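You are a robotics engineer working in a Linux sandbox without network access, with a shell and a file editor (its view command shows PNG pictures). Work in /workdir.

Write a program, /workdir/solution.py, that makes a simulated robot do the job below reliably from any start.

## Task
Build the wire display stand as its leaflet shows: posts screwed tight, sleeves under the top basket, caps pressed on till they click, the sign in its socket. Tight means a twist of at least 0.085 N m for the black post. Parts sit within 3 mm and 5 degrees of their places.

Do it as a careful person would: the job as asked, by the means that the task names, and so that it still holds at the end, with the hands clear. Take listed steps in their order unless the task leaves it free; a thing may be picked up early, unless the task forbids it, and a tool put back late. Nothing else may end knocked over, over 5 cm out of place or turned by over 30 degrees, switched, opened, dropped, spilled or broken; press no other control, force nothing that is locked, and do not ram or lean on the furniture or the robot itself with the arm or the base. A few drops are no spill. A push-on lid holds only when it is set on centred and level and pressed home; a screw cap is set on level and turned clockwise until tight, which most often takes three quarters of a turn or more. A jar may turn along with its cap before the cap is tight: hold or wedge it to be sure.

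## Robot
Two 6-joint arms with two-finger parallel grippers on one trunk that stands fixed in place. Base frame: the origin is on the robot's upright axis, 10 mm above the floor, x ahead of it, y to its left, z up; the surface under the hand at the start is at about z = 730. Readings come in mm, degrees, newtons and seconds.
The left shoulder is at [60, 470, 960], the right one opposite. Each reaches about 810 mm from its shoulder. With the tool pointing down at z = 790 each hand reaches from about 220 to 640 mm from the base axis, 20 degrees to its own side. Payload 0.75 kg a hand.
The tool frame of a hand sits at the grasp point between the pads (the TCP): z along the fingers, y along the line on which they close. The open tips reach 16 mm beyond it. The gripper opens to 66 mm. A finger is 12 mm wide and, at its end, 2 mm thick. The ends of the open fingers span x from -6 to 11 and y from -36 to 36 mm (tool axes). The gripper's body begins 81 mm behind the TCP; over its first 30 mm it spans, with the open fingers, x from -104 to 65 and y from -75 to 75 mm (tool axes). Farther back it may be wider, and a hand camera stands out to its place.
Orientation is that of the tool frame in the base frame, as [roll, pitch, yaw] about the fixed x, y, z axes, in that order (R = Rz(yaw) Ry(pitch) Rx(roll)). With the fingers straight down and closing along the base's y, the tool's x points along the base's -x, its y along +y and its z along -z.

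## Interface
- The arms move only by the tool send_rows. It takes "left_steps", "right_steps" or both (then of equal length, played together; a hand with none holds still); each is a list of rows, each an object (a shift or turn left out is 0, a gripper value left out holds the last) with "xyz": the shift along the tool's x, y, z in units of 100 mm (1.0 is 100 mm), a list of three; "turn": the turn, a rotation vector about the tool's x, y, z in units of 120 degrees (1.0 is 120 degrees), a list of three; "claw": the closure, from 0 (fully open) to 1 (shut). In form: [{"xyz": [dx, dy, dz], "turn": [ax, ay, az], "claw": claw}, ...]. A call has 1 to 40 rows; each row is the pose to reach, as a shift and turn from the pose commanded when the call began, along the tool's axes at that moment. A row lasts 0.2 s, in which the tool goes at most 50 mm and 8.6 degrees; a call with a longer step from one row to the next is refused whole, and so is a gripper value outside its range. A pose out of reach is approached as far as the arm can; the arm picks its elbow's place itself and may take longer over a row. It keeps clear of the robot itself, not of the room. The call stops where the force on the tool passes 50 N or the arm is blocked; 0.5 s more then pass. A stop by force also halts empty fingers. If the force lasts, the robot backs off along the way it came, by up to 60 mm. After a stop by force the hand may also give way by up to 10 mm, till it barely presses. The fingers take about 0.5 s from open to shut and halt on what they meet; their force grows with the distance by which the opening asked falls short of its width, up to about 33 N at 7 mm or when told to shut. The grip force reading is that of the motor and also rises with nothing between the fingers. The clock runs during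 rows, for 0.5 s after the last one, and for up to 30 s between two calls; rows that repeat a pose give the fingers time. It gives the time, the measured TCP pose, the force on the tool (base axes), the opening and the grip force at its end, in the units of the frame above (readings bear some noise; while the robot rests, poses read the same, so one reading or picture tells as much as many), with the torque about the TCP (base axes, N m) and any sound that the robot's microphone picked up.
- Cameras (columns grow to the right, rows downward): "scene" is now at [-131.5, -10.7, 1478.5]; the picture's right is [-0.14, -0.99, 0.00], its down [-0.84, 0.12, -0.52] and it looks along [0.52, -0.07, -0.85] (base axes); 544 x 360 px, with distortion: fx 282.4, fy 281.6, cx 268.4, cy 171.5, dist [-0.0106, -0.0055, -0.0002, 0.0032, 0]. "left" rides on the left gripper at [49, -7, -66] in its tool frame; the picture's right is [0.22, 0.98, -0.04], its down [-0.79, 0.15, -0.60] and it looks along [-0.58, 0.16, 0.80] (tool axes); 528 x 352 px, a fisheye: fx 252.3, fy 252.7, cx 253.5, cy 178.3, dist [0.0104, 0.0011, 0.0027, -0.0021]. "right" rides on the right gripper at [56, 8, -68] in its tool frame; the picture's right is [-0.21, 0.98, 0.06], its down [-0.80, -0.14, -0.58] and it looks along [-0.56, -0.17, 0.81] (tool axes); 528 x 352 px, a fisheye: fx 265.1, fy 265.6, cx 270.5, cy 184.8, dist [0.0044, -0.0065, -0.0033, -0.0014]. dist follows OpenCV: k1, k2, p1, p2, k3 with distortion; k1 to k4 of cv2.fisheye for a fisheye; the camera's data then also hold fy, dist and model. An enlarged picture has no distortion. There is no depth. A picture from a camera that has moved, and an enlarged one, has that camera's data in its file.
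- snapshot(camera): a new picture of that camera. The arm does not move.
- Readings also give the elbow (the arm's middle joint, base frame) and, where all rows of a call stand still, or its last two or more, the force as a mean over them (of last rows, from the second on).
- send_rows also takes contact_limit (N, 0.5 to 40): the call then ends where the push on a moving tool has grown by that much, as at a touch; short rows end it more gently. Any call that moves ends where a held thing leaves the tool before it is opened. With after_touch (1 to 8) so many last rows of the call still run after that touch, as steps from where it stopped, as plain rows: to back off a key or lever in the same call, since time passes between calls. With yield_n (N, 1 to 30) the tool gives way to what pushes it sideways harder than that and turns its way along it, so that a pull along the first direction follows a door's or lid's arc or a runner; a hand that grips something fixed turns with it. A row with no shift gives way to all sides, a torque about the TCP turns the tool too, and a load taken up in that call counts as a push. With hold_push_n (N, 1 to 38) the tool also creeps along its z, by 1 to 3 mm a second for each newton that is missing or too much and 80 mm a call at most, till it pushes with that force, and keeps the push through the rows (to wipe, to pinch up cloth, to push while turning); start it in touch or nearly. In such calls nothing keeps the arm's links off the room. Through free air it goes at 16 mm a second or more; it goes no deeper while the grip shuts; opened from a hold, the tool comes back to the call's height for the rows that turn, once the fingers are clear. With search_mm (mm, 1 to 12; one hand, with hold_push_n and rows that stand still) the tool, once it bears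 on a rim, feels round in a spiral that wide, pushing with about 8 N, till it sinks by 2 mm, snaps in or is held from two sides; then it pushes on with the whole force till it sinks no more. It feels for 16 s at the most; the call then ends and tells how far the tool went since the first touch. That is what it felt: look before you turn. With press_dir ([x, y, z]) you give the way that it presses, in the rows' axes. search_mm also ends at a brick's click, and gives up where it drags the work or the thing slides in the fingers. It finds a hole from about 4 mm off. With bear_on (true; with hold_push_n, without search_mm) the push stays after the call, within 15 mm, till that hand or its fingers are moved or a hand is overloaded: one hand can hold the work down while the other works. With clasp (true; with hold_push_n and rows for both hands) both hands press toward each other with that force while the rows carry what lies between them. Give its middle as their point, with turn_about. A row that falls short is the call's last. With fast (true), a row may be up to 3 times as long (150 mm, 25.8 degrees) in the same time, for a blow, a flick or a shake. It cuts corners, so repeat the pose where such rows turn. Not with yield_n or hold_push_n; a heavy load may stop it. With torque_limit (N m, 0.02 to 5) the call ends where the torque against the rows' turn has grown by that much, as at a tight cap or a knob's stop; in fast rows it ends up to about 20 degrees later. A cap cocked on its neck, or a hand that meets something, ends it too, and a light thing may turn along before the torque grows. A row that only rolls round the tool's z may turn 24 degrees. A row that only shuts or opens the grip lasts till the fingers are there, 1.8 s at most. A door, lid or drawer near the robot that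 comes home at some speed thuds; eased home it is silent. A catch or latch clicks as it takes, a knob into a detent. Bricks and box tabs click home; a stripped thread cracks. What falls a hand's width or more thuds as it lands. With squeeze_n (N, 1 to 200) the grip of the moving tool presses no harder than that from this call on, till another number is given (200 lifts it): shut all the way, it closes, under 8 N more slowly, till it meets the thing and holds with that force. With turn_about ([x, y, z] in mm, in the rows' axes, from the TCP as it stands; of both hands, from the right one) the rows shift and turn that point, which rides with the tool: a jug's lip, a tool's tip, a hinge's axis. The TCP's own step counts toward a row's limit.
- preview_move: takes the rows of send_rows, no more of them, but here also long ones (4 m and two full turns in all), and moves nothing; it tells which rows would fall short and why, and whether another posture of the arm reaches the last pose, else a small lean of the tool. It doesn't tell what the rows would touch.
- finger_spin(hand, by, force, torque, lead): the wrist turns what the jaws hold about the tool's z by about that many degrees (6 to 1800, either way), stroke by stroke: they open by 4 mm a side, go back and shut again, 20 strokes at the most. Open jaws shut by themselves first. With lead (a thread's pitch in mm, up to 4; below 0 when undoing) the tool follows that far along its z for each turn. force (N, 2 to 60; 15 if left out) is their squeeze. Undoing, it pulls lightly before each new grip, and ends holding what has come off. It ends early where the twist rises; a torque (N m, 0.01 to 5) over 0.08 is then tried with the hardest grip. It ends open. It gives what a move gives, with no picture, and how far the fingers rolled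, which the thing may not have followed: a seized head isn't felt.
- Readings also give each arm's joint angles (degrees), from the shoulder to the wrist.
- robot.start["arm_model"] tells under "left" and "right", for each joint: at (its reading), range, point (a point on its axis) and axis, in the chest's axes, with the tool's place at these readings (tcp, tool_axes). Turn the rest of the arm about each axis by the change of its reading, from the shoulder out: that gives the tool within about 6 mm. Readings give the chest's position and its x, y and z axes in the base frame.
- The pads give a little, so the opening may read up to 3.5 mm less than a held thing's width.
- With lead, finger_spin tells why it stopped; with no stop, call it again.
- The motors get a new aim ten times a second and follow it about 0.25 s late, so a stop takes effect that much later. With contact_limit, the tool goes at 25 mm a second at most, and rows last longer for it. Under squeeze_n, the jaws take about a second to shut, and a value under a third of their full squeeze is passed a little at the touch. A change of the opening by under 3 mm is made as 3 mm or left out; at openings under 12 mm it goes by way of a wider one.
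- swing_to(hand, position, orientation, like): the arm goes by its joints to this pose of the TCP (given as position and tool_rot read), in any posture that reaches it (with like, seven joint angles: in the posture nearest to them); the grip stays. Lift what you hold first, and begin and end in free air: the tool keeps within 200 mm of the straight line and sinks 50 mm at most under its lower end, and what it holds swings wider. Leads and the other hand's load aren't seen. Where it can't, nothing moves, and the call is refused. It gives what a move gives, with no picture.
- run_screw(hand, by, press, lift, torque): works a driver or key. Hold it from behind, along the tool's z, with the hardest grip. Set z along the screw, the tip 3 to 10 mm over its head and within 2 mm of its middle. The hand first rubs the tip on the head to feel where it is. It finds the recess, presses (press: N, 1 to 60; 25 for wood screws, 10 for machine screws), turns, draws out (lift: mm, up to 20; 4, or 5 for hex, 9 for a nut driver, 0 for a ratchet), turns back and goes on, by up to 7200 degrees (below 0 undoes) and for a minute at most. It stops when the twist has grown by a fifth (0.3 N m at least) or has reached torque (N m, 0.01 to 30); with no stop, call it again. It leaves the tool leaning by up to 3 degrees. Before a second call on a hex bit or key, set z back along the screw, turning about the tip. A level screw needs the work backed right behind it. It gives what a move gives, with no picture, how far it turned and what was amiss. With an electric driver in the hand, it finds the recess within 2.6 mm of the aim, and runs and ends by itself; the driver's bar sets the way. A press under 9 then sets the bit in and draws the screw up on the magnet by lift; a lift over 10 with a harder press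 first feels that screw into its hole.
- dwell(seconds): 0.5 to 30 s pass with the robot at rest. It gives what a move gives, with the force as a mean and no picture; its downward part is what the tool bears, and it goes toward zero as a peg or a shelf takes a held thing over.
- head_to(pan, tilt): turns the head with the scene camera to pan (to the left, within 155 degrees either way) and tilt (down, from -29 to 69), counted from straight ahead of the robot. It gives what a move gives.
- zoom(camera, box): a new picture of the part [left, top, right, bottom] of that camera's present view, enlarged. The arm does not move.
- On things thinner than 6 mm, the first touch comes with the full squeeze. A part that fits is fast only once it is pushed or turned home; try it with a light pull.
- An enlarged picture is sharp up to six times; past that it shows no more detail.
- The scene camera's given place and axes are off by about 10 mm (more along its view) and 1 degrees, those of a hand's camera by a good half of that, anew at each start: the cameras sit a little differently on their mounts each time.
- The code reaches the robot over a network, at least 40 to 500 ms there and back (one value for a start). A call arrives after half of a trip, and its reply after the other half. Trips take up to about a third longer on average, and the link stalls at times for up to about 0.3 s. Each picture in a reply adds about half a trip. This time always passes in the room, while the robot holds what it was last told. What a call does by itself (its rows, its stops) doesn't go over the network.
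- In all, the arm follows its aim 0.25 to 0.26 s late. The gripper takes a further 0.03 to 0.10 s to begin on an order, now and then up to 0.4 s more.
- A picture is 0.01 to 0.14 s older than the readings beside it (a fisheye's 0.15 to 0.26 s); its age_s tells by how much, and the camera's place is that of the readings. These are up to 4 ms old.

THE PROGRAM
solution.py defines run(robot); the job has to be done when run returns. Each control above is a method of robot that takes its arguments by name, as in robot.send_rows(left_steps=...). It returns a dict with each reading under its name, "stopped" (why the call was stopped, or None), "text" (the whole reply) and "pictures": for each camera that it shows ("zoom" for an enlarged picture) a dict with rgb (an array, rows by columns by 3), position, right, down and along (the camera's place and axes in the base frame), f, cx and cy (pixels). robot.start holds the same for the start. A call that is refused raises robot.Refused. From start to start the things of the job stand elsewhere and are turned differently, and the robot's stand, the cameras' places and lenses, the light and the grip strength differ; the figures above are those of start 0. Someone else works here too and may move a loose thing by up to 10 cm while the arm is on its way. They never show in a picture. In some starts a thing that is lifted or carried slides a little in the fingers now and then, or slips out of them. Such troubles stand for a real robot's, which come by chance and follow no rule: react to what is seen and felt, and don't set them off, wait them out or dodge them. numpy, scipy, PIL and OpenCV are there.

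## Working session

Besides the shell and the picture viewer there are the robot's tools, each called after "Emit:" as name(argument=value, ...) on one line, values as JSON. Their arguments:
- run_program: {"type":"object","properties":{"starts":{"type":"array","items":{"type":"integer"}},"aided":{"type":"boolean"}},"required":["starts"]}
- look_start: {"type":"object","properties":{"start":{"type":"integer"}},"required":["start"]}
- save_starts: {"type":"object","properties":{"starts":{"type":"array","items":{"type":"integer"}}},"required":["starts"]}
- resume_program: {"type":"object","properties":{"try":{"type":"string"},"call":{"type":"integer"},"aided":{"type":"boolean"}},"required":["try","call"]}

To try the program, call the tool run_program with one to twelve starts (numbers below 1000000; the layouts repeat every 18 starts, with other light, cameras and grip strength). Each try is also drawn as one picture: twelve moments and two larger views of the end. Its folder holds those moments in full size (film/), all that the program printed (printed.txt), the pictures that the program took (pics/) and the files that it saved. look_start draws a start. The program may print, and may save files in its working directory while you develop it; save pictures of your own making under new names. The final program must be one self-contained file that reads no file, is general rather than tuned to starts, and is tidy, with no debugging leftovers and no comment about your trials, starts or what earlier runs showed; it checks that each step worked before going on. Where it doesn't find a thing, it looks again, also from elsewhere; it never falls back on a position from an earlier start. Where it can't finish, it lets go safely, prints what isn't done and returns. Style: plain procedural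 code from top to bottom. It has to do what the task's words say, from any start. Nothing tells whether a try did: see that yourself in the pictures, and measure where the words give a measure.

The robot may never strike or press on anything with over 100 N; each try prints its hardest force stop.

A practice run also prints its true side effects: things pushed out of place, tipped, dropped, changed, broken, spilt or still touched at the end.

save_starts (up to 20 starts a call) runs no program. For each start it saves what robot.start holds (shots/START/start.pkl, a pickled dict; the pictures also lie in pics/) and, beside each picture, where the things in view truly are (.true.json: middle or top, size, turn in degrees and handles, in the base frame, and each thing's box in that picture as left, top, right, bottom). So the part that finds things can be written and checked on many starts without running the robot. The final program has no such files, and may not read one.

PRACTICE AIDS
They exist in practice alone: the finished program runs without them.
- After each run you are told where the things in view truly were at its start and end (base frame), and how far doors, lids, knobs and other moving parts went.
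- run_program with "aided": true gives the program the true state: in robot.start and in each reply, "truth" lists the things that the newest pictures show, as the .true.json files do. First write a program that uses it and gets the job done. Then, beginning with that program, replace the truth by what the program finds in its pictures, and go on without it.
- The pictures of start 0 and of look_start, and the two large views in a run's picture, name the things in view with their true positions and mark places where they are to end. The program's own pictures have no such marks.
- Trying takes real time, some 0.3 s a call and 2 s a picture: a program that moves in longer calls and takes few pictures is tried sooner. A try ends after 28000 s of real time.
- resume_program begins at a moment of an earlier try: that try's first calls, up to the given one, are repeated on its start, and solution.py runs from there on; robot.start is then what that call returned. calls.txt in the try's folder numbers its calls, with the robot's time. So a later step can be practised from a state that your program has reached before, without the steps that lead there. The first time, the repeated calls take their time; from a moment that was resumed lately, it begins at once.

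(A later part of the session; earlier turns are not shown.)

```bash
cd /workdir && cat src/shapes.py src/space.py src/world.py src/plan.py src/start.py src/devlog.py
```

```text
# ---------------------------------------------------------------- the kit's shapes, at full size

WANTED = {"sign": 1, "post": 4, "sleeve": 4, "cap": 4}
CORNERS = np.array([[110.0, 60.0, 0.0], [-110.0, 60.0, 0.0], [-110.0, -60.0, 0.0], [110.0, -60.0, 0.0]])
SHELF_HEIGHT = 17.7
STUD_FOOT = 58.0
STUD_TOP = 67.0
POST_LENGTH = 150.0
RING_TOP = 98.0
TONGUE = 10.0
PLATE_FOOT = 28.2
BAND_FOOT = 58.8
SIGN_TOP = 76.0
SOCKET = np.array([0.0, 67.6, 23.6])


def rod(start, end, radius, end_radius=None):
    return [*start, *end, radius, radius if end_radius is None else end_radius]


def lathe(profile, places=(ORIGIN,)):
    """Upright rods from (bottom, top, bottom radius, top radius) rows."""
    return [rod((x, y, z0), (x, y, z1), r0, r1) for x, y, _ in places for z0, z1, r0, r1 in profile]


def wire_shelf(z):
    rods = [rod((x, -60, z + 4.3), (x, 60, z + 4.3), 1.2) for x in np.linspace(-74, 74, 9)]
    heights = (z + 1.95, z + 21.7)
    xs, ys = np.linspace(-96.6, 96.6, 9), np.linspace(-46.6, 46.6, 5)
    for s in (1, -1):
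        for h in heights:
            rods += [rod((-97, 60 * s, h), (97, 60 * s, h), 1.8), rod((110 * s, -47, h), (110 * s, 47, h), 1.8)]
        rods.append(rod((-110, 30 * s, z + 1.8), (110, 30 * s, z + 1.8), 1.8))
        rods += [rod((xs[k], 60 * s, heights[k % 2]), (xs[k + 1], 60 * s, heights[1 - k % 2]), 1.3) for k in range(8)]
        rods += [rod((110 * s, ys[k], heights[k % 2]), (110 * s, ys[k + 1], heights[1 - k % 2]), 1.3) for k in range(4)]
    return rods


SHAPES = {
    "base": lathe([(0, 4.4, 11, 11), (4.4, 16.8, 7.6, 7.6), (16.8, 41.6, 13.4, 13.4), (41.6, STUD_FOOT, 7.8, 7.8)], CORNERS)
    + wire_shelf(SHELF_HEIGHT),
    "basket": lathe([(0, 24.1, 14, 14)], CORNERS) + wire_shelf(0.0),
    "post": lathe([(0, RING_TOP - 1.4, 7.94, 7.94), (RING_TOP - 1.4, RING_TOP, 10.18, 10.18),
                   (RING_TOP, POST_LENGTH - 0.9, 7.94, 7.94), (POST_LENGTH - 0.9, POST_LENGTH, 7.94, 6.94)]),
    "sleeve": lathe([(0, 3.1, 13.9, 13.9), (3.1, 26, 11, 10.14)]),
    "cap": lathe([(0, 12.9, 10.8, 10.8), (12.9, 16, 10.8, 8)]),
}


def circle(radius, z):
    return rot_z(np.arange(0, 361, 15.0)) @ [radius, 0, z]


def oblong(centre, half_x, half_y):
    return centre + grid((-half_x, half_x), (-half_y, half_y), (0,))[[0, 1, 3, 2, 0]]


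def sign_lines(side):
    plate = [(-TONGUE, PLATE_FOOT), (-50, PLATE_FOOT), (-50, SIGN_TOP), (50, SIGN_TOP), (50, PLATE_FOOT), (TONGUE, PLATE_FOOT)]
    return [(np.insert(np.array(line, float), 1, side * 1.9, axis=1), np.array([0, side, 0]))
            for line in (plate, [(-50, BAND_FOOT), (50, BAND_FOOT)])]


# Edges on flat faces: a line of points, and the way that the face looks.
LINES = {"sleeve": [(circle(8.42, 26), UP)], "cap": [(circle(8, 16), UP)],
         "sign": sign_lines(1) + sign_lines(-1) + [(oblong(UP * SIGN_TOP, 50, 1.9), UP)],
         "socket": [(oblong(SOCKET, 10.66, 2.6), UP), (oblong(SOCKET, 13.1, 5.1), UP)]}


def rods_of(job, kind):
    return np.array(SHAPES.get(kind, [])).reshape(-1, 8) * job["scale"]


def shape_of(job, kind):
    return rods_of(job, kind), [(line * job["scale"], facing) for line, facing in LINES.get(kind, [])]


def things_of(job, *kinds):
    return [thing for thing in job["things"] if thing["kind"] in kinds]


def new_thing(job, kind, frame):
    job["things"].append({"kind": kind, "pose": frame, "state": "loose"})
    return job["things"][-1]


def points_along(rods, spacing):
    """Points on the rods' axes, with the radius there and the length that each stands for."""
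    points = []
    for one in rods:
        span = length(one[3:6] - one[:3])
        count = int(np.ceil(span / spacing))
        points += [[*(one[:3] + t * (one[3:6] - one[:3])), one[6], span / count] for t in (np.arange(count) + 0.5) / count]
    return np.array(points)


def outer_points(job, thing):
    """The corners of a box round a thing."""
    balls = thing_balls(job, thing["kind"])
    return apply(thing["pose"], grid(*zip((balls[:, :3] - balls[:, 3:]).min(0), (balls[:, :3] + balls[:, 3:]).max(0))))


# ---------------------------------------------------------------- keeping clear of things

# Balls (x, y, z, radius) that cover one finger, from its pad outward, and the rest of the hand.
FINGER_BALLS = np.array([[0, 1, 13, 3], [5, 1, 13, 3], [-1, 2.5, 6, 4], [6, 2.5, 6, 4], [-3, 4, -2, 5], [8, 4, -2, 5],
                         [-5, 6, -12, 6.5], [9, 6, -12, 6.5], [-8, 10, -25, 9], [10, 10, -25, 9],
                         [-11, 16, -42, 13], [12, 16, -42, 13], [-13, 20, -62, 18], [13, 20, -62, 18]])
HAND_BALLS = np.array([[0, y, -89, 25] for y in (-58, -36, 36, 58)]
                      + [[x, y, -95, 25] for x in (-16, 16) for y in (-14, 14)]
                      + [[-88, -8, -115, 34], [-88, 8, -115, 34], [-50, 0, -135, 25], [42, 0, -110, 16],
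                         [0, 0, -125, 40], [0, 0, -160, 38], [0, 0, -200, 40]], float)


def prism(centre, yaw, half, rounding, bottom, top):
    """An upright obstacle whose ground plan is a rectangle, widened all round by the rounding."""
    return [centre[0], centre[1], np.cos(np.radians(yaw)), np.sin(np.radians(yaw)), *half, rounding, bottom, top]


def ball_gaps(balls, prisms):
    """Distance of each ball from the nearest prism."""
    x, y, z, radius = np.moveaxis(balls, -1, 0).astype(np.float32)
    gap = np.full(x.shape, 1000.0, np.float32)
    for cx, cy, c, s, half_x, half_y, rounding, bottom, top in np.float32(prisms):
        along = np.maximum(np.abs(c * (x - cx) + s * (y - cy)) - half_x, 0)
        across = np.maximum(np.abs(c * (y - cy) - s * (x - cx)) - half_y, 0)
        beside = np.maximum(np.sqrt(along ** 2 + across ** 2) - rounding, 0)
        beyond = np.maximum(np.maximum(bottom - z, z - top), 0)
        gap = np.minimum(gap, np.sqrt(beside ** 2 + beyond ** 2))
    return gap - radius


def placed_balls(frame, balls):
    centres = apply(frame, balls[:, :3])
    return np.concatenate([centres, np.broadcast_to(balls[:, 3:], centres.shape[:-1] + (1,))], -1)


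def hand_balls(job, hand, opening=None):
    """Balls that cover a hand, in the tool's frame: as it is now with its load, or empty at a given opening."""
    arm = job[hand]
    finger = FINGER_BALLS + [0, (arm["width"] if opening is None else opening) / 2, 0, 0]
    camera = np.append(apply(arm["mount"], [0, 0, -9.0]), 17.0)
    balls = [finger, finger * [1, -1, 1, 1], HAND_BALLS, [camera, (camera + [42, 0, -110, 11]) / 2]]
    if opening is None and arm["load"]:
        balls.append(placed_balls(arm["load"]["held"], thing_balls(job, arm["load"]["kind"])))
    return np.vstack(balls)


def arm_balls(hand, q, balls):
    tool, points, _ = chain(hand, q)
    share = np.linspace(0.15, 1.0, 7)[:, None]
    fore = points[..., 3:4, :] * (1 - share) + points[..., 2:3, :] * share
    return np.concatenate([placed_balls(tool, balls), np.insert(fore, 3, 38.0, axis=-1)], -2)


def clearance(job, hand, q, balls, prisms):
    """Least distance of an arm at joint angles q from the prisms."""
    return ball_gaps(arm_balls(hand, q, balls), prisms).min(-1)


def gap_to_other_arm(job, hand, q, balls):
    mine = arm_balls(hand, q, balls).astype(np.float32)
    gap = np.full(mine.shape[:-1], 1000.0)
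    for ball in arm_balls(OTHER[hand], true_joints(job, OTHER[hand]), hand_balls(job, OTHER[hand])):
        gap = np.minimum(gap, length(mine[..., :3] - ball[:3]) - ball[3])
    return (gap - mine[..., 3]).min(-1) - 10.0


def free_room(job, hand, q, balls, prisms):
    return np.minimum(clearance(job, hand, q, balls, prisms), gap_to_other_arm(job, hand, q, balls))


def route(job, hand, goal):
    """Joint angles to pass, one after the other, on a clear way to the goal."""
    start, balls, prisms = true_joints(job, hand), hand_balls(job, hand), obstacles(job)
    travel = np.array([9.0, 9.0, 7.0, 3.0, 4.5, 2.5])
    ends = np.array([start, goal])
    at_ends = free_room(job, hand, ends, balls, prisms)
    chance = np.random.default_rng(0)

    def is_clear(first, last, margin):
        qs = np.linspace(first, last, 3 + int(length((last - first) * travel) / 12))
        heights = forward(hand, qs)[:, 2, 3]
        needed = np.min(at_ends - 1.0 + length((qs[:, None] - ends) * travel) / 12, axis=1)
        return (heights.min() > min(heights[0], heights[-1]) - 30
                and np.all(free_room(job, hand, qs, balls, prisms) >= np.minimum(needed, margin)))

    for count, margin in ((0, 20.0), (150, 20.0), (500, 12.0), (1200, 6.0)):
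        spread = np.array([12, 12, 15, 25, 25, 30]) * chance.uniform(0.2, 2.0, (count, 1))
        nodes = start + (goal - start) * np.clip(chance.uniform(-0.3, 1.3, (count, 1)), 0, 1)
        nodes += spread * (chance.normal(size=(count, 6)) - [0, 1, 0.3, 0, 0, 0])
        nodes = np.clip(nodes, JOINT_LOW, JOINT_HIGH)
        nodes = np.vstack([ends, nodes[(free_room(job, hand, nodes, balls, prisms) > margin + 8)
                                       & (np.abs(nodes[:, 4]) > 10)]])
        cost = length((nodes[:, None] - nodes) * travel) + 120.0
        passed = set()
        for _ in range(count + 1):
            before = dijkstra(cost, indices=1, return_predecessors=True)[1]
            if before[0] < 0:
                break
            path = [0]
            while path[-1] != 1:
                a, b = path[-1], before[path[-1]]
                if (a, b) not in passed and not is_clear(nodes[a], nodes[b], margin):
                    cost[a, b] = cost[b, a] = 0.0
                    break
                passed.add((a, b))
                path.append(b)
            else:
                return nodes[path[1:]]
    raise Trouble("the %s arm finds no clear way" % hand)


def thing_balls(job, kind):
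    """Balls that cover a thing, in its own frame."""
    if kind in ("base", "basket"):
        balls = grid(np.linspace(-110, 110, 9), np.linspace(-60, 60, 5), (12,), (14,))
        if kind == "base":
            balls = np.vstack([balls + [0, 0, SHELF_HEIGHT, 0], grid((-110, 110), (-60, 60), (11, 57), (11,))])
    elif kind == "sign":
        balls = np.vstack([grid(np.linspace(-42, 42, 6), (0,), (38, 53, 68), (8,)), grid((-5, 5), (0,), (6, 18), (6,))])
    else:
        balls = {"post": grid((0,), (0,), np.linspace(9, 141, 11), (9.5,)), "cap": np.array([[0, 0, 8, 12.0]]),
                 "sleeve": np.array([[0, 0, 9, 15.0], [0, 0, 17, 12.0]])}[kind]
    return balls * job["scale"]


def box_in(frame, centre, half, rounding, bottom, top):
    """A prism given in an upright frame."""
    return prism(apply(frame, [*centre[:2], 0]), yaw_of(frame), half, rounding, frame[2, 3] + bottom, frame[2, 3] + top)


def room_prisms(job):
    """The table, the robot's bench, the leaflet, and the higher table with its lamp beyond the table's right edge."""
    corner = shift(UP * job["table"]) @ job["corner"]
    return [prism((600, 0), 0, (2000, 2000), 0, 0, job["table"]),
            prism((-100, 0), 0, (310, 2000), 0, 0, 840),
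            prism((1290, 0), 0, (500, 2000), 0, 0, job["table"] + 300),
            box_in(corner, (450, -520), (500, 500), 0, 125, 165), box_in(corner, (490, -560), (500, 500), 0, -700, 165),
            box_in(corner, (570, -580), (500, 500), 0, 0, 700), box_in(corner, (540, -370), (500, 500), 0, 490, 700)]


def thing_prisms(job, kind, frame):
    if tilt_of(frame) > 20:
        return [prism(ball, 0, (0, 0), ball[3], ball[2] - ball[3], ball[2] + ball[3])
                for ball in placed_balls(frame, thing_balls(job, kind))]
    boxes = {"base": [(0, 0, 112, 62, 0, SHELF_HEIGHT, SHELF_HEIGHT + 24)] + [(x, y, 0, 0, 13, 0, STUD_TOP) for x, y, _ in CORNERS],
             "basket": [(0, 0, 112, 62, 0, 0, 24), (0, 66, 14, 6, 0, 0, 26)] + [(x, y, 0, 0, 14, 0, 24) for x, y, _ in CORNERS],
             "sign": [(0, 0, 50, 2, 0, PLATE_FOOT, SIGN_TOP), (0, 0, TONGUE, 2, 0, 0, PLATE_FOOT)],
             "post": [(0, 0, 0, 0, 10, 0, POST_LENGTH)], "sleeve": [(0, 0, 0, 0, 13, 0, 26)], "cap": [(0, 0, 0, 0, 11, 0, 16)]}
    return [box_in(frame, box[:2], box[2:4], *box[4:]) for box in np.array(boxes[kind]) * job["scale"]]


def obstacles(job, ignore=()):
    """All that stands in the arms' way. Till the table has been surveyed, the arms keep high above it."""
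    if not job["surveyed"]:
        return room_prisms(job) + [prism((740, 0), 0, (500, 2000), 0, 0, job["table"] + 165)]
    standing = [thing for thing in job["things"] if thing["state"] in ("loose", "fitted")
                and not any(thing is other for other in ignore)]
    return room_prisms(job) + job["clutter"] + [one for thing in standing for one in thing_prisms(job, thing["kind"], thing["pose"])]


# ---------------------------------------------------------------- planning how to take and set down things

OPENING = {"post": 38.0, "sleeve": 42.0, "cap": 38.0, "sign": 24.0, "base": 20.0, "basket": 20.0}
STAND_OFF = 45.0
SPIN_PADS = np.array([0.0, 0.0, 6.0])


def seat(job, kind, corner=0, base=None):
    """Where a part sits in the finished stand."""
    shelf = UP * (STUD_FOOT + RING_TOP + 3.1)
    place = {"post": CORNERS[corner] + UP * STUD_FOOT, "sleeve": CORNERS[corner] + UP * (STUD_FOOT + RING_TOP),
             "cap": CORNERS[corner] + UP * (STUD_FOOT + POST_LENGTH - 13), "basket": shelf, "sign": shelf + SOCKET - 21 * UP}
    return (job["base"]["pose"] if base is None else base) @ shift(place[kind] * job["scale"])


def stand_prisms(job, base):
    frames = [("base", base), ("basket", seat(job, "basket", 0, base))] + [("post", seat(job, "post", k, base)) for k in range(4)]
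    return [one for kind, frame in frames for one in thing_prisms(job, kind, frame)]


def holds_of(job, kind):
    """The poses that a thing may have in the tool's frame, and how awkward each is."""
    if kind in ("base", "basket"):
        z = 21.7 + SHELF_HEIGHT * (kind == "base")
        spots = [((x, y, z), heading + (90 if x else 0)) for x, y in ((110, 0), (-110, 0), (0, -60), (0, 60))
                 for heading in (0, 180) if y <= 0 or kind == "base"]
    else:
        spots = [(UP * {"post": POST_LENGTH - 13, "sleeve": 16.5, "cap": 9, "sign": SIGN_TOP - 13}[kind], 0)]
    pads = np.array([2.5, 0, {"post": 6, "sleeve": 7, "cap": 10.5, "sign": 5}.get(kind, -1)])
    tilts = np.arange(-42, 57, 7.0)
    tools = [pose(tool_rot(heading, tilts), np.array(spot) * job["scale"]) @ shift(-pads) for spot, heading in spots]
    return inverse(np.vstack(tools)), np.tile((tilts / 32) ** 2 + (tilts / 42) ** 4, len(spots))


def twins_of(kind):
    """The turns that leave a thing as it was."""
    return pose(rot_z(np.arange(0, 360, {"basket": 360, "base": 180, "sign": 180}.get(kind, 15))))


def posture_cost(q):
    """How badly a posture suits fine work: a stretched elbow, a straight wrist, a rolled forearm or hand."""
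    return (np.maximum(50 - q[..., 2], 0) ** 2 / 300 + np.maximum(30 - np.abs(q[..., 4]), 0) ** 2 / 150
            + (q[..., 3] / 50) ** 2 + (q[..., 5] / 170) ** 2)


def stance_costs(job, hand, kind, tools, lift, prisms):
    """Cost of each tool pose for taking or leaving a thing; infinite where the arm cannot get there, away and up."""
    q = joints_for(hand, np.stack([tools, tools @ shift(-STAND_OFF * UP), shift(lift * UP) @ tools], -3))
    costs = np.full(q.shape[:-2], np.inf)
    good = np.ptp(q, axis=-2).max(-1) < 50
    q = q[good]
    balls = arm_balls(hand, q, hand_balls(job, hand, OPENING[kind]))
    gap = ball_gaps(balls, [one for one in prisms if one[-1] > job["table"] + BOARD_TOP + 1]).min((1, 2), initial=100)
    floor = (balls[:, 0, :, 2] - 1.3 * balls[:, 0, :, 3]).min(-1, initial=2000) - job["table"]
    costs[good] = np.where((gap > 1.5) & (floor > -3), posture_cost(q).max(-1, initial=0) + 50 / (np.abs(gap) + 2) ** 2, np.inf)
    return costs


def hold_costs(job, hand, kind, frame, lift, prisms):
    """For each hold on a thing at this pose, the least cost and the tool pose that has it."""
    holds, awkward = holds_of(job, kind)
    tools = frame @ twins_of(kind)[:, None] @ inverse(holds)
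    costs = stance_costs(job, hand, kind, tools, lift, prisms)
    return costs.min(0) + awkward / 2, tools[costs.argmin(0), np.arange(len(holds))]


def lift_at(job, kind, frame):
    """How far a thing has to rise from this pose to be free."""
    on_stand = frame[2, 3] > job["table"] + 40
    return {"sleeve": 65, "basket": 62, "sign": 35}.get(kind, 22) if on_stand else 42 if kind == "post" else 32


def best_carry(job, kind, frames, prisms, hands=HANDS):
    """The cheapest way to carry a thing from one pose to another: cost, hand, and the tool's pose at the first."""
    choices = []
    for hand in hands:
        (first, tools), (last, _) = (hold_costs(job, hand, kind, frame, lift_at(job, kind, frame), around)
                                     for frame, around in zip(frames, prisms))
        choices.append((np.min(first + last), hand, tools[np.argmin(first + last)]))
    return min(choices, key=lambda choice: choice[0])


def table_room(job, kind, frames, prisms):
    """How far a thing at these poses on the table keeps from the prisms and from the table's edges."""
    balls = placed_balls(frames, thing_balls(job, kind))
    inland = (apply(inverse(job["corner"]), balls[..., :3])[..., :2].min(-1) - balls[..., 3] + 4)
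    return np.minimum(ball_gaps(balls, [one for one in prisms if one[-1] > job["table"] + 1]), inland).min(-1)


def table_spots(job, xs, ys, yaws):
    x, y, yaw = grid(xs, ys, yaws).T
    return pose(rot_z(yaw), np.stack([x, y, np.full_like(x, job["table"])], -1))


def spin_joints(job, hand, posts, rise=0.0):
    """Joint angles that put a hand upright on the top of a post."""
    top = apply(posts, UP * (POST_LENGTH - 13) * job["scale"]) + rise * UP
    return joints_for(hand, pose(tool_rot(bearing(hand, top), 0.0), top) @ shift(-SPIN_PADS))


def spin_costs(job, posts):
    return np.nan_to_num([posture_cost(spin_joints(job, hand, posts, 32.0)) for hand in HANDS], nan=np.inf)


def work_places(job):
    """Poses for the base, best first, at which a hand can stand upright over each of its corners."""
    frames = table_spots(job, np.arange(330, 520, 6), np.arange(-260, 260, 6), np.arange(-115, -64, 5))
    posts = np.stack([seat(job, "post", corner, frames) for corner in range(4)])
    costs = spin_costs(job, posts).min(0).sum(0) + ((yaw_of(frames) + 90) / 25) ** 2
    costs += sum(np.maximum(length(posts[..., :3, 3] - SHOULDER[hand]) - 640, 0) ** 2 / 9000 for hand in HANDS).sum(0)
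    frames, costs = frames[costs < np.inf], costs[costs < np.inf]
    room = table_room(job, "base", frames, obstacles(job, things_of(job, "base", "basket", "sleeve", "cap")))
    frames, costs = frames[room > 6], costs[room > 6] + 60 / room[room > 6] ** 2
    for part in things_of(job, "sleeve", "cap"):
        costs += 1.5 * (table_room(job, "basket", frames, thing_prisms(job, part["kind"], part["pose"])) < 4)
    return frames[np.argsort(costs)], np.sort(costs)


def new_job(robot):
    job = {"robot": robot, "things": [], "views": [], "surveyed": False, "corner": shift([290.0, -200.0, 0.0])}
    for hand in HANDS:
        job[hand] = {"way": np.zeros(6), "sag": np.zeros(6), "friction": np.zeros(6), "load": None}
    note_readings(job, robot.start)
    for hand in HANDS:
        pic = robot.start["pictures"][hand]
        axes = Rotation.from_matrix(np.array([pic["right"], pic["down"], pic["along"]]).T).as_matrix()
        job[hand].update(lens=pic, told_mount=inverse(job[hand]["read"]) @ pose(axes, pic["position"]))
    for kind in ("base", "basket"):
        job[kind] = new_thing(job, kind, np.eye(4))
    unknowns = np.zeros(len(FIRST_DOUBT))
    unknowns[[FIRST_UNKNOWN["scale"], FIRST_UNKNOWN["table"]]] = 0.96, 738.0
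    use_unknowns(job, unknowns)
    return job

# ---- development only ----
import pickle, time, traceback, zlib, base64
np.set_printoptions(suppress=True, precision=2, linewidth=200, legacy='1.25')
class Logged:
    def __init__(s, robot):
        s.r = robot; s.start = robot.start; s.Refused = robot.Refused; s.n = 0
        s.log = [(0, 'start', {}, s.strip(robot.start))]; s.truth = robot.start.get('truth')
    def strip(s, r):
        o = {k: v for k, v in r.items() if k != 'pictures'}
        o['pictures'] = {c: {k: v for k, v in p.items() if k != 'rgb'} for c, p in r.get('pictures', {}).items()}
        return o
    def __getattr__(s, name):
        def f(**kw):
            s.n += 1
            try:
                r = getattr(s.r, name)(**kw)
            except s.Refused as e:
                s.log.append((s.n, name, kw, {'refused': str(e)})); NOTES.append('%d refused %s' % (s.n, str(e)[:150])); raise
            s.log.append((s.n, name, kw, s.strip(r)))
            if r.get('truth'): s.truth = r['truth']
            for k, v in r.items():
                if 'out of reach' in k or 'sound' in k or 'hear' in k: NOTES.append('%d %s: %s' % (s.n, k[:80], str(v)[:80]))
            return r
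        return f
EXTRA = {'pics': {}, 'marks': {}}; NOTES = []
def note(job, *what):
    NOTES.append('%d ' % job['robot'].n + ' '.join('%.2f' % w if isinstance(w, (float, np.floating)) else str(w) for w in what))
def slim(p): return {k: v for k, v in p.items() if k not in ('rgb', 'tints', 'hidden')}
_take = take_picture
def take_picture(job, *a, **k):
    p = _take(job, *a, **k); p['dbg'] = []; EXTRA['pics'][p['n']] = slim(p); return p
def frozen(job):
    j = {k: v for k, v in job.items() if k not in ('robot', 'views')}
    for h in HANDS: j[h] = dict(j[h], lens=dict(slim(j[h]['lens']), shape=j[h]['lens']['rgb'].shape))
    return zlib.compress(pickle.dumps(j))
def thaw(robot, blob):
    job = pickle.loads(zlib.decompress(blob)); job.update(robot=robot, views=[])
    for h in HANDS: job[h]['lens']['rgb'] = np.zeros(job[h]['lens']['shape'], np.uint8)
    return job
def mark(job, name):
    EXTRA['marks'][name] = (job['robot'].n, frozen(job)); note(job, 'MARK', name)
_inner_run = run
def run(robot):
    L = Logged(robot)
    t0 = time.time(); c0 = time.process_time()
    try:
        _inner_run(L)
    except Exception:
        NOTES.append(traceback.format_exc()); print(traceback.format_exc()[-400:])
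    finally:
        pickle.dump(L.log, open('log.pkl', 'wb'))
        pickle.dump(EXTRA, open('extra.pkl', 'wb'))
        open('notes.txt', 'w').write('\n'.join(NOTES) + '\n')
        print('real %.0f s, cpu %.0f s' % (time.time() - t0, time.process_time() - c0))
```

```bash
cd /workdir && cat src/vis.py src/survey.py
```

```text
# ---------------------------------------------------------------- pictures

# Cross sections of a finger: z, least and most x, inner and outer y from the pad.
FINGER_SECTIONS = np.array([[16.5, -3.5, 8.5, 0, 2.5], [-5, -10, 14, 0, 11], [-55, -26, 27, 4, 31], [-75, -28, 29, 4, 37]])


def middle_pixel(pic):
    return np.array([pic["cx"], pic["cy"]]) - (0.75 if pic.get("model") == "fisheye" else 0.5)


def project(pic, points):
    """Pixels of points given in the camera's frame."""
    x, y, z = points[..., 0], points[..., 1], points[..., 2]
    if pic.get("model") == "fisheye":
        off = np.maximum(np.hypot(x, y), 1e-9)
        angle = np.minimum(np.arctan2(off, z), 1.45)
        gain = angle * np.polyval(np.append(pic["dist"][::-1], 1.0), angle ** 2) / off
    else:
        gain = 1.0 / np.maximum(z, 0.15 * np.hypot(x, y) + 1e-9)
    return np.stack([pic["f"] * gain * x, pic.get("fy", pic["f"]) * gain * y], -1) + middle_pixel(pic)


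def rays(pic, pixels):
    """Unit directions, in the camera's frame, through these pixels."""
    pixels = np.asarray(pixels, float) - middle_pixel(pic)
    x, y = pixels[..., 0] / pic["f"], pixels[..., 1] / pic.get("fy", pic["f"])
    if pic.get("model") != "fisheye":
        return unit(np.stack([x, y, np.ones_like(x)], -1))
    angle = bent = np.maximum(np.hypot(x, y), 1e-9)
    for _ in range(6):
        angle = bent / np.polyval(np.append(pic["dist"][::-1], 1.0), np.minimum(angle, 1.45) ** 2)
    return np.stack([np.sin(angle) * x / bent, np.sin(angle) * y / bent, np.cos(angle)], -1)


def pixels_of(pic, points):
    return project(pic, apply(inverse(pic["pose"]), points))


def points_at_height(pic, pixels, height):
    ways = rays(pic, pixels) @ pic["pose"][:3, :3].T
    return pic["pose"][:3, 3] + ways * (height - pic["pose"][2, 3]) / np.minimum(ways[..., 2:], -1e-3)


def sample(image, pixels, outside=None):
    """The image's values at these pixels; beyond its border, the given value or else the nearest one."""
    flat = np.asarray(pixels, np.float32).reshape(-1, 2)
    padded = np.zeros((-(-max(len(flat), 1) // 1000) * 1000, 2), np.float32)
    padded[:len(flat)] = flat
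    out = cv2.remap(image, padded.reshape(-1, 1000, 2), None, cv2.INTER_LINEAR, borderValue=outside or 0,
                    borderMode=cv2.BORDER_REPLICATE if outside is None else cv2.BORDER_CONSTANT)
    return out.reshape((-1,) + image.shape[2:])[:len(flat)].reshape(np.shape(pixels)[:-1] + image.shape[2:])


def disc(radius):
    return cv2.getStructuringElement(cv2.MORPH_ELLIPSE, (2 * int(radius) + 1,) * 2)


def hidden_pixels(pic, mount):
    """Mask of the hand's own fingers and of the fisheye's dark corners."""
    mask = np.zeros(pic["rgb"].shape[:2], np.uint8)
    if pic.get("model") == "fisheye":
        mask = cv2.circle(mask + 255, (int(pic["cx"]), int(pic["cy"])), 262, 0, -1)
    for side in (1, -1):
        for first, last in zip(FINGER_SECTIONS, FINGER_SECTIONS[1:]):
            points = [[x, side * (pic["width"] / 2 + y), z] for z, least, most, *ys in np.linspace(first, last, 6)
                      for x in np.linspace(least, most, 4) for y in ys]
            pixels = np.round(project(pic, apply(inverse(mount), points))).astype(np.int32)
            cv2.fillConvexPoly(mask, cv2.convexHull(pixels), 255)
    return cv2.dilate(mask, disc(1 + pic["f"] / 150))


def locate_camera(job, pic):
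    arm = job[pic["hand"]]
    pic["tool"] = forward(pic["hand"], pic["q"] + joint_errors(arm["errors"], pic["gravity"], pic["way"]))
    pic["pose"] = pic["tool"] @ arm["mount"]
    pic["hidden"] = hidden_pixels(pic, arm["mount"])
    return pic


def take_picture(job, hand, points=None, least=45):
    """A picture from a hand's camera: the whole view, or enlarged round the given points."""
    arm = job[hand]
    rest(job)
    if points is None:
        pic = job["robot"].snapshot(camera=hand)["pictures"][hand]
    else:
        size = np.array(arm["lens"]["rgb"].shape[1::-1])
        pixels = project(arm["lens"], apply(inverse(true_tool(job, hand) @ arm["mount"]), np.reshape(points, (-1, 3))))
        pixels = np.clip(pixels, 0, size)
        half = np.clip(np.ptp(pixels, axis=0).max() / 2 + 12, least, 140)
        middle = np.clip((pixels.min(0) + pixels.max(0)) / 2, half + np.array([30, 0]), size - half - [30, 0])
        pic = job["robot"].zoom(camera=hand, box=[int(v) for v in (*(middle - half), *(middle + half))])["pictures"]["zoom"]
    pic["n"] = job["robot"].n  #dev
    return locate_camera(job, dict(pic, hand=hand, **{key: arm[key] for key in ("q", "way", "gravity", "width")}))


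def tints(pic):
    """The picture's colours as shares of the blue table's, which takes out exposure and colour cast."""
    if "tints" not in pic:
        colours = cv2.GaussianBlur(pic["rgb"].astype(np.float32), (0, 0), 0.6) + 2
        some = colours[::4, ::4][pic["hidden"][::4, ::4] == 0]
        blue = some[(some[:, 2] > 1.14 * some[:, 0]) & (some[:, 2] > 0.9 * some[:, 1]) & (some[:, 2] > 62)]
        if len(blue) < 0.03 * len(some):
            blue = np.percentile(some, 85, axis=0, keepdims=True) * [0.45, 0.6, 0.8]
        pic["tints"] = colours / np.percentile(blue, 60, axis=0).astype(np.float32)
    return pic["tints"]


# ---------------------------------------------------------------- fitting shapes made of round rods to pictures

def moved(frame, rods):
    return np.hstack([apply(frame, rods[:, :3]), apply(frame, rods[:, 3:6]), rods[:, 6:]])


def circle_axes(rods):
    axis = unit(rods[:, 3:6] - rods[:, :3])
    across = unit(np.cross(axis, rods[:, :3] + [1e-4, 2e-4, 0.0]))
    return axis, across, np.cross(axis, across)


def silhouette(pic, shape, frame, fine=1):
    """Mask of the pixels that a shape covers at this pose in the camera's frame."""
    mask = np.zeros(np.array(pic["rgb"].shape[:2]) * fine, np.uint8)
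    rods = moved(frame, shape[0])
    pieces = [apply(frame, np.linspace(line[:-1], line[1:], 5).reshape(-1, 3)) for line, _ in shape[1]]
    _, across, toward = circle_axes(rods)
    turn = np.linspace(0, 2 * np.pi, 28, endpoint=False)[:, None]
    for one, ring in zip(rods, across[:, None] * np.cos(turn) + toward[:, None] * np.sin(turn)):
        t = np.linspace(0, 1, 2 + int(length(one[3:6] - one[:3]) / 30))[:, None, None]
        points = one[:3] + t * (one[3:6] - one[:3]) + ring * (one[6] + t * (one[7] - one[6]))
        pieces += list(np.hstack([points[:-1], points[1:]]))
    for points in pieces:
        if points[:, 2].min() > 5:
            pixels = np.round(((project(pic, points) + 0.5) * fine - 0.5) * 8).astype(np.int32)
            cv2.fillConvexPoly(mask, cv2.convexHull(pixels), 255, shift=3)
    return mask


def outline(pic, rods):
    """Points, tangents and outward normals along the contours of rods, as the camera sees them."""
    axis, across, toward = circle_axes(rods)
    span = length(rods[:, 3:6] - rods[:, :3])
    spacing = 2.5 * length(rods[:, :3] + rods[:, 3:6]) / pic["f"]
    slope = (rods[:, 7] - rods[:, 6]) / span
    level = -np.sum(rods[:, :3] * axis, axis=1)
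    lean = (rods[:, 6] + slope * level) / np.maximum(-np.sum(rods[:, :3] * toward, axis=1), 1e-6)
    pieces = []
    counts = np.clip(np.round(span / spacing), 0, 70).astype(int)
    i = np.repeat(np.arange(len(rods)), counts)
    t = np.concatenate([(np.arange(n) + 0.5) / max(n, 1) for n in counts])[:, None]
    s = np.clip(lean[i], -1, 1)[:, None]
    for side in (1.0, -1.0):
        out = side * across[i] * np.sqrt(1 - s ** 2) + toward[i] * s
        points = rods[i, :3] + t * span[i, None] * axis[i] + out * (rods[i, 6:7] + t * (rods[i, 7:8] - rods[i, 6:7]))
        pieces.append((points, unit(axis[i] + out * slope[i, None]), out, np.abs(lean[i]) < 1))
    counts = np.where(rods[:, 6] > 3.0, np.clip(2 * np.pi * rods[:, 6] / spacing, 16, 120), 0).astype(int)
    i = np.repeat(np.arange(len(rods)), counts)
    turn = np.concatenate([2 * np.pi * (np.arange(n) + 0.5) / max(n, 1) for n in counts])[:, None]
    out = across[i] * np.cos(turn) + toward[i] * np.sin(turn)
    for end, sign in ((0, -1.0), (1, 1.0)):
        points = rods[i, 3 * end:3 * end + 3] + out * rods[i, 6 + end, None]
        face_seen, wall_seen = sign * (level[i] - end * span[i]) > 0, np.sin(turn[:, 0]) > lean[i]
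        pieces.append((points, np.cross(axis[i], out), out + sign * axis[i], face_seen != wall_seen))
    points, tangents, outward, real = (np.concatenate(piece) for piece in zip(*pieces))
    normals = unit(np.cross(points, tangents))
    normals *= np.sign(np.sum(normals * outward, axis=1))[:, None]
    return points[real], tangents[real], normals[real]


def contour_pixels(pic, points, tangents, normals):
    """Pixels of contour points, the outward direction there, and the pixels to a millimetre."""
    pixels = project(pic, points)
    along = unit(project(pic, points + 0.1 * tangents) - pixels)
    out = np.stack([-along[:, 1], along[:, 0]], -1)
    gain = np.sum(out * (project(pic, points + 0.1 * normals) - pixels), axis=1) * 10
    return pixels, out * np.sign(gain)[:, None], np.abs(gain)


def visible_outline(pic, shape, frame, hidden):
    """The points of a shape's contour and of its faces' edges that are in view, with tangents and normals."""
    pieces = [np.zeros((3, 0, 3))]
    if len(shape[0]):
        contour = np.array(outline(pic, moved(frame, shape[0])))
        pixels, out, _ = contour_pixels(pic, *contour)
        own = silhouette(pic, shape, frame, 2)
        pieces.append(contour[:, np.all([sample(own, (pixels + gap * out) * 2 + 0.5) < 100 for gap in (1.5, 3.0)], axis=0)])
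    for line, facing in shape[1]:
        line = apply(frame, line)
        for first, last in zip(line, line[1:]):
            if unit(first) @ frame[:3, :3] @ facing < -0.12:
                count = 1 + int(length(project(pic, last) - project(pic, first)) / 5)
                points = first + (last - first) * (np.arange(count)[:, None] + 0.5) / count
                tangents = np.tile(unit(last - first), (count, 1))
                pieces.append(np.array([points, tangents, unit(np.cross(points, tangents))]))
    contour = np.concatenate(pieces, axis=1)
    pixels, out, _ = contour_pixels(pic, *contour)
    keep = (contour[0, :, 2] > 15) & np.all((pixels > 4) & (pixels < np.array(hidden.shape[::-1]) - 5), axis=1)
    return contour[:, keep & (sample(hidden, pixels + 2 * out) < 100) & (sample(hidden, pixels - out) < 100)]


def find_edges(pic, image, points, tangents, normals, reach, contrast=0.03):
    """For each contour point, the plane through the camera and the nearest edge, and that edge's strength.

    In an image with one channel an edge is a rise outward; with more channels it is any change.
    """
    pixels, out, gain = contour_pixels(pic, points, tangents, normals)
    steps = np.arange(-np.ceil(reach) - 1.5, np.ceil(reach) + 1.6, 0.5)
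    profile = sample(image, pixels[:, None] + steps[:, None] * out[:, None])
    rise = (profile[:, 4:] + profile[:, 3:-1] - profile[:, 1:-3] - profile[:, :-4]) / 3
    rise = length(rise) if rise.ndim == 3 else rise
    before, here, after = rise[:, :-2], rise[:, 1:-1], rise[:, 2:]
    peak = (here >= before) & (here > after) & (here > contrast)
    best = np.argmax(peak * np.sqrt(np.abs(here)) * np.exp(-0.5 * (steps[3:-3] / (0.8 * reach)) ** 2), axis=1)
    row = np.arange(len(points))
    a, b, c = before[row, best], here[row, best], after[row, best]
    offset = steps[3:-3][best] + 0.25 * np.clip((a - c) / np.minimum(a - 2 * b + c, -1e-9), -1, 1)
    planes = unit(np.cross(rays(pic, pixels + offset[:, None] * out), tangents))
    planes *= (np.sign(np.sum(planes * normals, axis=1)) * gain)[:, None]
    return planes, peak[row, best] * np.clip(b / (3 * contrast), 0, 1)


def fit_shape(pic, image, shape, frame, doubt, reaches, hidden=None, start=None):
    """Move a shape from its expected pose (frame, in the camera's) till its contours lie on the image's edges.

    doubt is the covariance of that pose: turns, then shifts, in the shape's own axes. Returns the pose
    found, what the picture alone tells of it (an inverse covariance), and how many points found their edge.
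    """
    expected, frame = frame, frame if start is None else start
    trust = np.linalg.inv(doubt)
    blur = max(0.5, pic["f"] / length(frame[:3, 3]) * 0.12)
    for turn, reach in enumerate(reaches):
        if turn in (0, len(reaches) - 2):
            points, tangents, normals = visible_outline(pic, shape, frame, pic["hidden"] if hidden is None else hidden)
            if len(points) < 10:
                return {"pose": expected, "told": np.zeros((6, 6)), "share": 0.0, "count": 0}
            local = apply(inverse(frame), points), tangents @ frame[:3, :3], normals @ frame[:3, :3]
        planes, found = find_edges(pic, image, apply(frame, local[0]), local[1] @ frame[:3, :3].T,
                                   local[2] @ frame[:3, :3].T, max(reach, 3 * blur))
        swell = 0.0
        for spread in np.maximum(reach * np.array([0.7, 0.4, 0.25]), blur):
            error = np.sum(planes * apply(frame, local[0]), axis=1) + swell
            weight = found / (1 + (error / spread) ** 2) ** 2 / (1 + 4 * spread ** 2)
            turned = planes @ frame[:3, :3]
            slopes = np.hstack([np.radians(np.cross(local[0], turned)), turned, np.ones((len(error), 1))])
            told, pull = slopes.T @ (slopes * weight[:, None]), slopes.T @ (weight * error)
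            told[6, 6] += 2.0 / blur ** 2
            change = inverse(expected) @ frame
            pull += np.append(trust @ np.append(vector_of(change[:3, :3]), change[:3, 3]), 2.0 / blur ** 2 * swell)
            step = -np.linalg.solve(told + np.pad(trust, (0, 1)), pull)
            frame = frame @ pose(rot_of(step[:3]), step[3:6])
            swell += step[6]
    good = found * (np.abs(np.sum(planes * apply(frame, local[0]), axis=1) + swell) < 1.6 * blur)
    pic.setdefault("dbg", []).append((project(pic, apply(frame, local[0])), good > 0, swell))  #dev
    pic["close"] = np.mean(found * np.exp(-((np.sum(planes * apply(frame, local[0]), axis=1) + swell) / 0.9) ** 2))  #dev
    return {"pose": frame, "told": told[:6, :6] - np.outer(told[:6, 6], told[6, :6]) / told[6, 6],
            "share": good.mean(), "count": good.sum()}


def doubt_of(degrees, millimetres, frame=np.eye(4)):
    """Covariance of a thing's pose from turns and shifts of the axes in which it has the given frame."""
    back = frame[:3, :3].T
    carry = np.block([[back, np.zeros((3, 3))], [back @ np.radians(np.cross(np.eye(3), frame[:3, 3])).T, back]])
    return carry * np.append(np.broadcast_to(degrees, 3), np.broadcast_to(millimetres, 3)) ** 2.0 @ carry.T


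def search_shape(pic, image, shape, frame, doubt, hidden):
    """Among poses that the doubt allows, the one whose contours lie best on edges."""
    chance = np.random.default_rng(3)
    points, _, normals = visible_outline(pic, shape, frame, np.zeros_like(hidden))
    if len(points) < 10:
        return frame
    some = chance.permutation(len(points))[:160]
    gain = pic["f"] / np.median(length(points))
    points, normals = apply(inverse(frame), points[some]), normals[some] @ frame[:3, :3]
    slopes = np.hstack([np.radians(np.cross(points, normals)), normals])
    spread = np.sqrt(np.mean(np.sum(slopes @ doubt * slopes, axis=1)))
    root, best = np.linalg.cholesky(doubt), np.zeros((20, 6))
    for width in 1.2 * 0.5 ** np.arange(max(1, np.log2(spread / 0.12))):
        gap = np.clip(0.35 * width * spread, 1.5 / gain, 2.5 + 1.5 / gain)
        smooth = cv2.GaussianBlur(image, (0, 0), 0.6 * gap * gain)
        draws = np.vstack([best, np.repeat(best, 30, axis=0) + width * chance.normal(size=(600, 6))])
        frames = frame @ pose(rot_of((draws @ root.T)[:, :3]), (draws @ root.T)[:, 3:])
        outer, inner = (project(pic, apply(frames, points + side * gap * normals)) for side in (1, -1))
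        rise = sample(smooth, outer) - sample(smooth, inner)
        strength = np.tanh((length(rise) if rise.ndim == 3 else 2 * rise) / 0.6)
        scores = np.where(sample(hidden, inner, 255) < 100, strength, 0.2).mean(-1) - 0.004 * np.sum(draws ** 2, axis=1)
        best = draws[np.argsort(-scores)[:20]]
    return frames[np.argmax(scores)]


def covered_by(job, pic, things):
    """Mask of the pixels that the hand's fingers or these things take up."""
    mask = np.zeros_like(pic["hidden"])
    for thing in things:
        mask |= silhouette(pic, shape_of(job, thing["kind"]), inverse(pic["pose"]) @ thing["pose"])
    return pic["hidden"] | cv2.dilate(mask, disc(2 + pic["f"] / 250))


def measure(job, pic, thing, doubt):
    """Fit a thing to a picture near where it is thought to be, leaving out what stands in front of it."""
    def distance(one):
        return length(outer_points(job, one).mean(0) - pic["pose"][:3, 3]) - 100 * (one["state"] == "held")

    in_front = [other for other in things_of(job, *WANTED) if other is not thing and distance(other) < distance(thing)
                and other["state"] != "lost"]
    hidden = covered_by(job, pic, in_front)
    image = tints(pic) if thing["kind"] in ("sleeve", "cap", "sign") else tints(pic).max(-1)
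    shape, frame = shape_of(job, thing["kind"]), inverse(pic["pose"]) @ thing["pose"]
    fit = fit_shape(pic, image, shape, frame, doubt, (6, 4, 2.5, 1.5, 1.5), hidden, search_shape(pic, image, shape, frame, doubt, hidden))
    return dict(fit, pose=pic["pose"] @ fit["pose"])


# ---------------------------------------------------------------- finding the parts

CELL = 3.0
PLAN = np.stack(np.meshgrid(np.arange(240, 870, CELL), np.arange(-620, 620, CELL), indexing="ij"), -1)
BLUE, GREY, RED, DARK = range(4)
BOARD_TOP = 4.0
HOLDER_TOP = 33.0


def colour_masks(pic):
    if "masks" not in pic:
        red, green, blue = np.moveaxis(np.log(tints(pic)), -1, 0)
        pic["masks"] = np.uint8(255) * np.stack([(np.abs(red - blue) < 0.13) & (np.abs(green) < 0.5),
                                 (red - blue > 0.16) & (red - blue < 0.58) & (green > -0.45),
                                 (red - 1.5 * green + 0.5 * blue > 0.4) & (red > -0.3), green < -0.8], -1)
    return pic["masks"]


def plan_view(job, views, height, in_front=(), aslant=False):
    """For each cell of the plan at this height, the share of the views that show each colour there."""
    points = np.insert(PLAN, 2, job["table"] + height, axis=-1).astype(np.float32)
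    total, weights = 0.0, 0.0
    for pic in views:
        pixels, sight = pixels_of(pic, points), pic["pose"][:3, 3] - points
        past_side_table = apply(inverse(job["corner"]), points + sight * (160 - height) / sight[..., 2:])[..., 1] > -20
        weight = (sample(covered_by(job, pic, in_front), pixels, 255) == 0) * past_side_table * (300 / length(sight)) ** 2
        weight *= 2 * unit(sight)[..., 0] ** 2 if aslant else 1
        total, weights = total + sample(colour_masks(pic), pixels) * weight[..., None], weights + weight
    return (total / 255 / (weights[..., None] + 0.2)).astype(np.float32)


def on_plan(layer, points):
    return sample(layer.astype(np.float32), (points[..., 1::-1] - PLAN[0, 0, ::-1]) / CELL, 0)


def blurred(layer, radius):
    kernel = disc(radius / CELL).astype(np.float32)
    return cv2.filter2D(layer.astype(np.float32), -1, kernel / kernel.sum())


def patches(mask):
    labels, count = ndimage.label(mask)
    return sorted((labels == label + 1 for label in range(count)), key=np.sum, reverse=True)


def peaks(score, least, apart):
    """The places where a score is highest, best first."""
    found, score = [], score * (PLAN[..., 0] < 790)
    while score.max() > least and len(found) < 8:
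        gaps = length(PLAN - PLAN[np.unravel_index(score.argmax(), score.shape)])
        weight = np.maximum(score - 0.7 * score.max(), 0) * (gaps < 10)
        found.append(np.tensordot(weight, PLAN, 2) / weight.sum())
        PEAKS.append(round(float(score.max()), 2))  #dev
        score = score * (gaps > apart)
    return found
PEAKS = []  #dev


def map_table(job, views):
    """Find the blue top, and its corner at the front on the right."""
    blue = ndimage.binary_opening(plan_view(job, views, 0)[..., BLUE] > 0.4)
    cells = PLAN[blue & patches(ndimage.binary_dilation(blue, iterations=2))[0]]
    hull = cv2.convexHull(cells.astype(np.float32))[:, 0]
    turns = rot_z(np.arange(-10, 10.1, 0.25))[:, :2, :2]
    turn = turns[np.argmax(((hull - cells.mean(0)) @ turns).min(1) @ [2, 1])]
    job["corner"] = pose(rot_z(yaw_of(turn)), np.append(turn @ (hull @ turn).min(0), 0))
    job["inland"] = ((PLAN - job["corner"][:2, 3]) @ turn).min(-1)


def find_signs(job, views):
    band = plan_view(job, views, BOARD_TOP + (BAND_FOOT + SIGN_TOP) / 2 * job["scale"], aslant=True)[..., RED]
    large = ndimage.binary_opening(plan_view(job, views, 10)[..., RED] > 0.3, disc(15 / CELL))
    band *= (job["inland"] > -30) & (blurred(large, 60) < 0.01)
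    cells, yaws = PLAN[band > 0.15], np.arange(-180, 0, 3.0)
    if not len(cells):
        return []
    frames = pose(rot_z(yaws), np.insert(cells, 2, job["table"] + BOARD_TOP, axis=1)[:, None])
    along, *aside = (on_plan(band, apply(frames, grid(np.linspace(-45, 45, 16), ys, (0,)) * job["scale"])).mean(-1)
                     for ys in ((-1.5, 1.5), (-14, -22), (14, 22)))
    score = along - 1.5 * np.maximum(*aside)
    found = []
    while score.max() > 0.1 and len(found) < 5:
        PEAKS.append(round(float(score.max()), 2))  #dev
        found.append(frames[np.unravel_index(score.argmax(), score.shape)])
        score[length(cells - found[-1][:2, 3]) < 70] = 0
    return found


def find_posts(job, views):
    dark = [plan_view(job, views, BOARD_TOP + height * job["scale"])[..., DARK] for height in (RING_TOP, POST_LENGTH - 5)]
    score = blurred(np.minimum(*dark), 4) - 0.7 * blurred(dark[1], 24) - blurred(plan_view(job, views, HOLDER_TOP)[..., BLUE], 18)
    return [shift([*place, job["table"] + BOARD_TOP]) for place in peaks(score * (job["inland"] > 15), 0.25, 35)]


def find_small_parts(job, views, kind):
    colour, height = {"cap": (RED, 10), "sleeve": (GREY, 11)}[kind]
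    layer = plan_view(job, views, height, things_of(job, "sign"))
    blob = blurred(layer[..., colour], 10)
    score = blob - 1.5 * ndimage.grey_opening(blob, footprint=disc(24 / CELL)) - blurred(layer[..., BLUE], 7)
    return [shift([*place, job["table"] + BOARD_TOP / 2]) for place in peaks(score * (job["inland"] > -8), 0.3, 24)]


def likeness(job, views, thing):
    """How well a supposed thing's outline shows in the nearest pictures, and where they put it."""
    middle = outer_points(job, thing).mean(0)
    views = sorted(views, key=lambda pic: length(pic["pose"][:3, 3] - middle) + 4.0 * sample(pic["hidden"], pixels_of(pic, middle), 255))
    fits = [measure(job, pic, thing, doubt_of(2, (3, 3, 1.5))) for pic in views[:5]]
    shares = np.array([fit["share"] * (fit["count"] > 8) for fit in fits])
    best = np.argsort(shares)[-3:]
    return shares[best].mean(), pose(thing["pose"][:3, :3], np.median([fits[i]["pose"][:3, 3] for i in best], axis=0))


def find_kind(job, views, kind):
    """Poses of the things of one kind that the views show, the surest first."""
    if kind in ("sleeve", "cap"):
        frames = find_small_parts(job, views, kind)
    else:
        frames = {"sign": find_signs, "post": find_posts}[kind](job, views)
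    checked = [likeness(job, views, {"kind": kind, "pose": frame, "state": "loose"}) for frame in frames]
    note(job, "found", kind, PEAKS, np.array([one[0] for one in checked]))  #dev
    PEAKS.clear()  #dev
    found = []
    for rank in sorted(range(len(frames)), key=lambda rank: 0.03 * rank - checked[rank][0]):
        share, frame = checked[rank]
        if share > 0.3 and all(length(frame[:3, 3] - other[:3, 3]) > 18 for other in found):
            found.append(frame)
    return found


def map_clutter(job, views):
    """Make obstacles of all else on the table: the posts' holder, the board with the sign's blocks, the leaflet."""
    ground = plan_view(job, views, 0)
    taken = (ground[..., BLUE] < 0.08) & (job["inland"] > 0)
    job["clutter"] = [box_in(sign["pose"], (0, 0), (32, 11), 0, -4, 17) for sign in things_of(job, "sign")]
    for patch in patches(ndimage.binary_opening(taken, disc(20 / CELL))):
        centre, size, yaw = cv2.minAreaRect(PLAN[patch].astype(np.float32))
        kinds = [thing["kind"] for thing in job["things"] if on_plan(patch, thing["pose"][:3, 3]) > 0.5]
        top = HOLDER_TOP if "post" in kinds else BOARD_TOP if "sign" in kinds else 120 if centre[0] > 720 else 70
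        job["clutter"].append(prism(centre, yaw, np.array(size) / 2 + CELL, 0, 0, job["table"] + top))


def look_over(job, places, cameras):
    """Take a whole picture of each place on the table, with the nearer hand and from a new side."""
    views = []
    for hand in ("right", "left"):
        for place in places:
            if (place[1] > job["middle"]) == (hand == "left"):
                park(job, OTHER[hand])
                cameras.append(face(job, hand, np.append(place, job["table"]), avoid=cameras[len(views)::len(places)]))
                views.append(take_picture(job, hand))
    return views


def survey(job):
    """Find all the parts, and the side of the basket on which its socket sits."""
    job["middle"] = job["base"]["pose"][1, 3]
    views, cameras = [locate_camera(job, pic) for pic in job.pop("views")], []
    map_table(job, views)
    edge = job["corner"][1, 3]
    places = np.vstack([grid((350, 520, 680), (edge + 60, edge + 200)), grid((420, 600), (job["middle"] + 150, job["middle"] + 260))])
    for _ in range(3):
        views += look_over(job, places, cameras)
        map_table(job, views)
        if read_views(job, views):
            job["surveyed"] = True
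            return
    raise Trouble("not all the parts are to be seen")


def read_views(job, views):
    del job["things"][2:]
    for kind, count in WANTED.items():
        for frame in find_kind(job, views, kind)[:count]:
            new_thing(job, kind, frame)
    map_clutter(job, views)
    sides = job["basket"]["pose"] @ pose(rot_z(np.array([0.0, 180.0])))
    dark = blurred(plan_view(job, views, 20)[..., DARK], 4)
    darkness = on_plan(dark, apply(sides, (SOCKET + grid((-8, 0, 8), (2,), (0,))) * job["scale"])).mean(-1)
    note(job, "socket", darkness)  #dev
    job["basket"]["pose"] = sides[np.argmax(darkness)]
    return len(job["things"]) == 2 + sum(WANTED.values())
```

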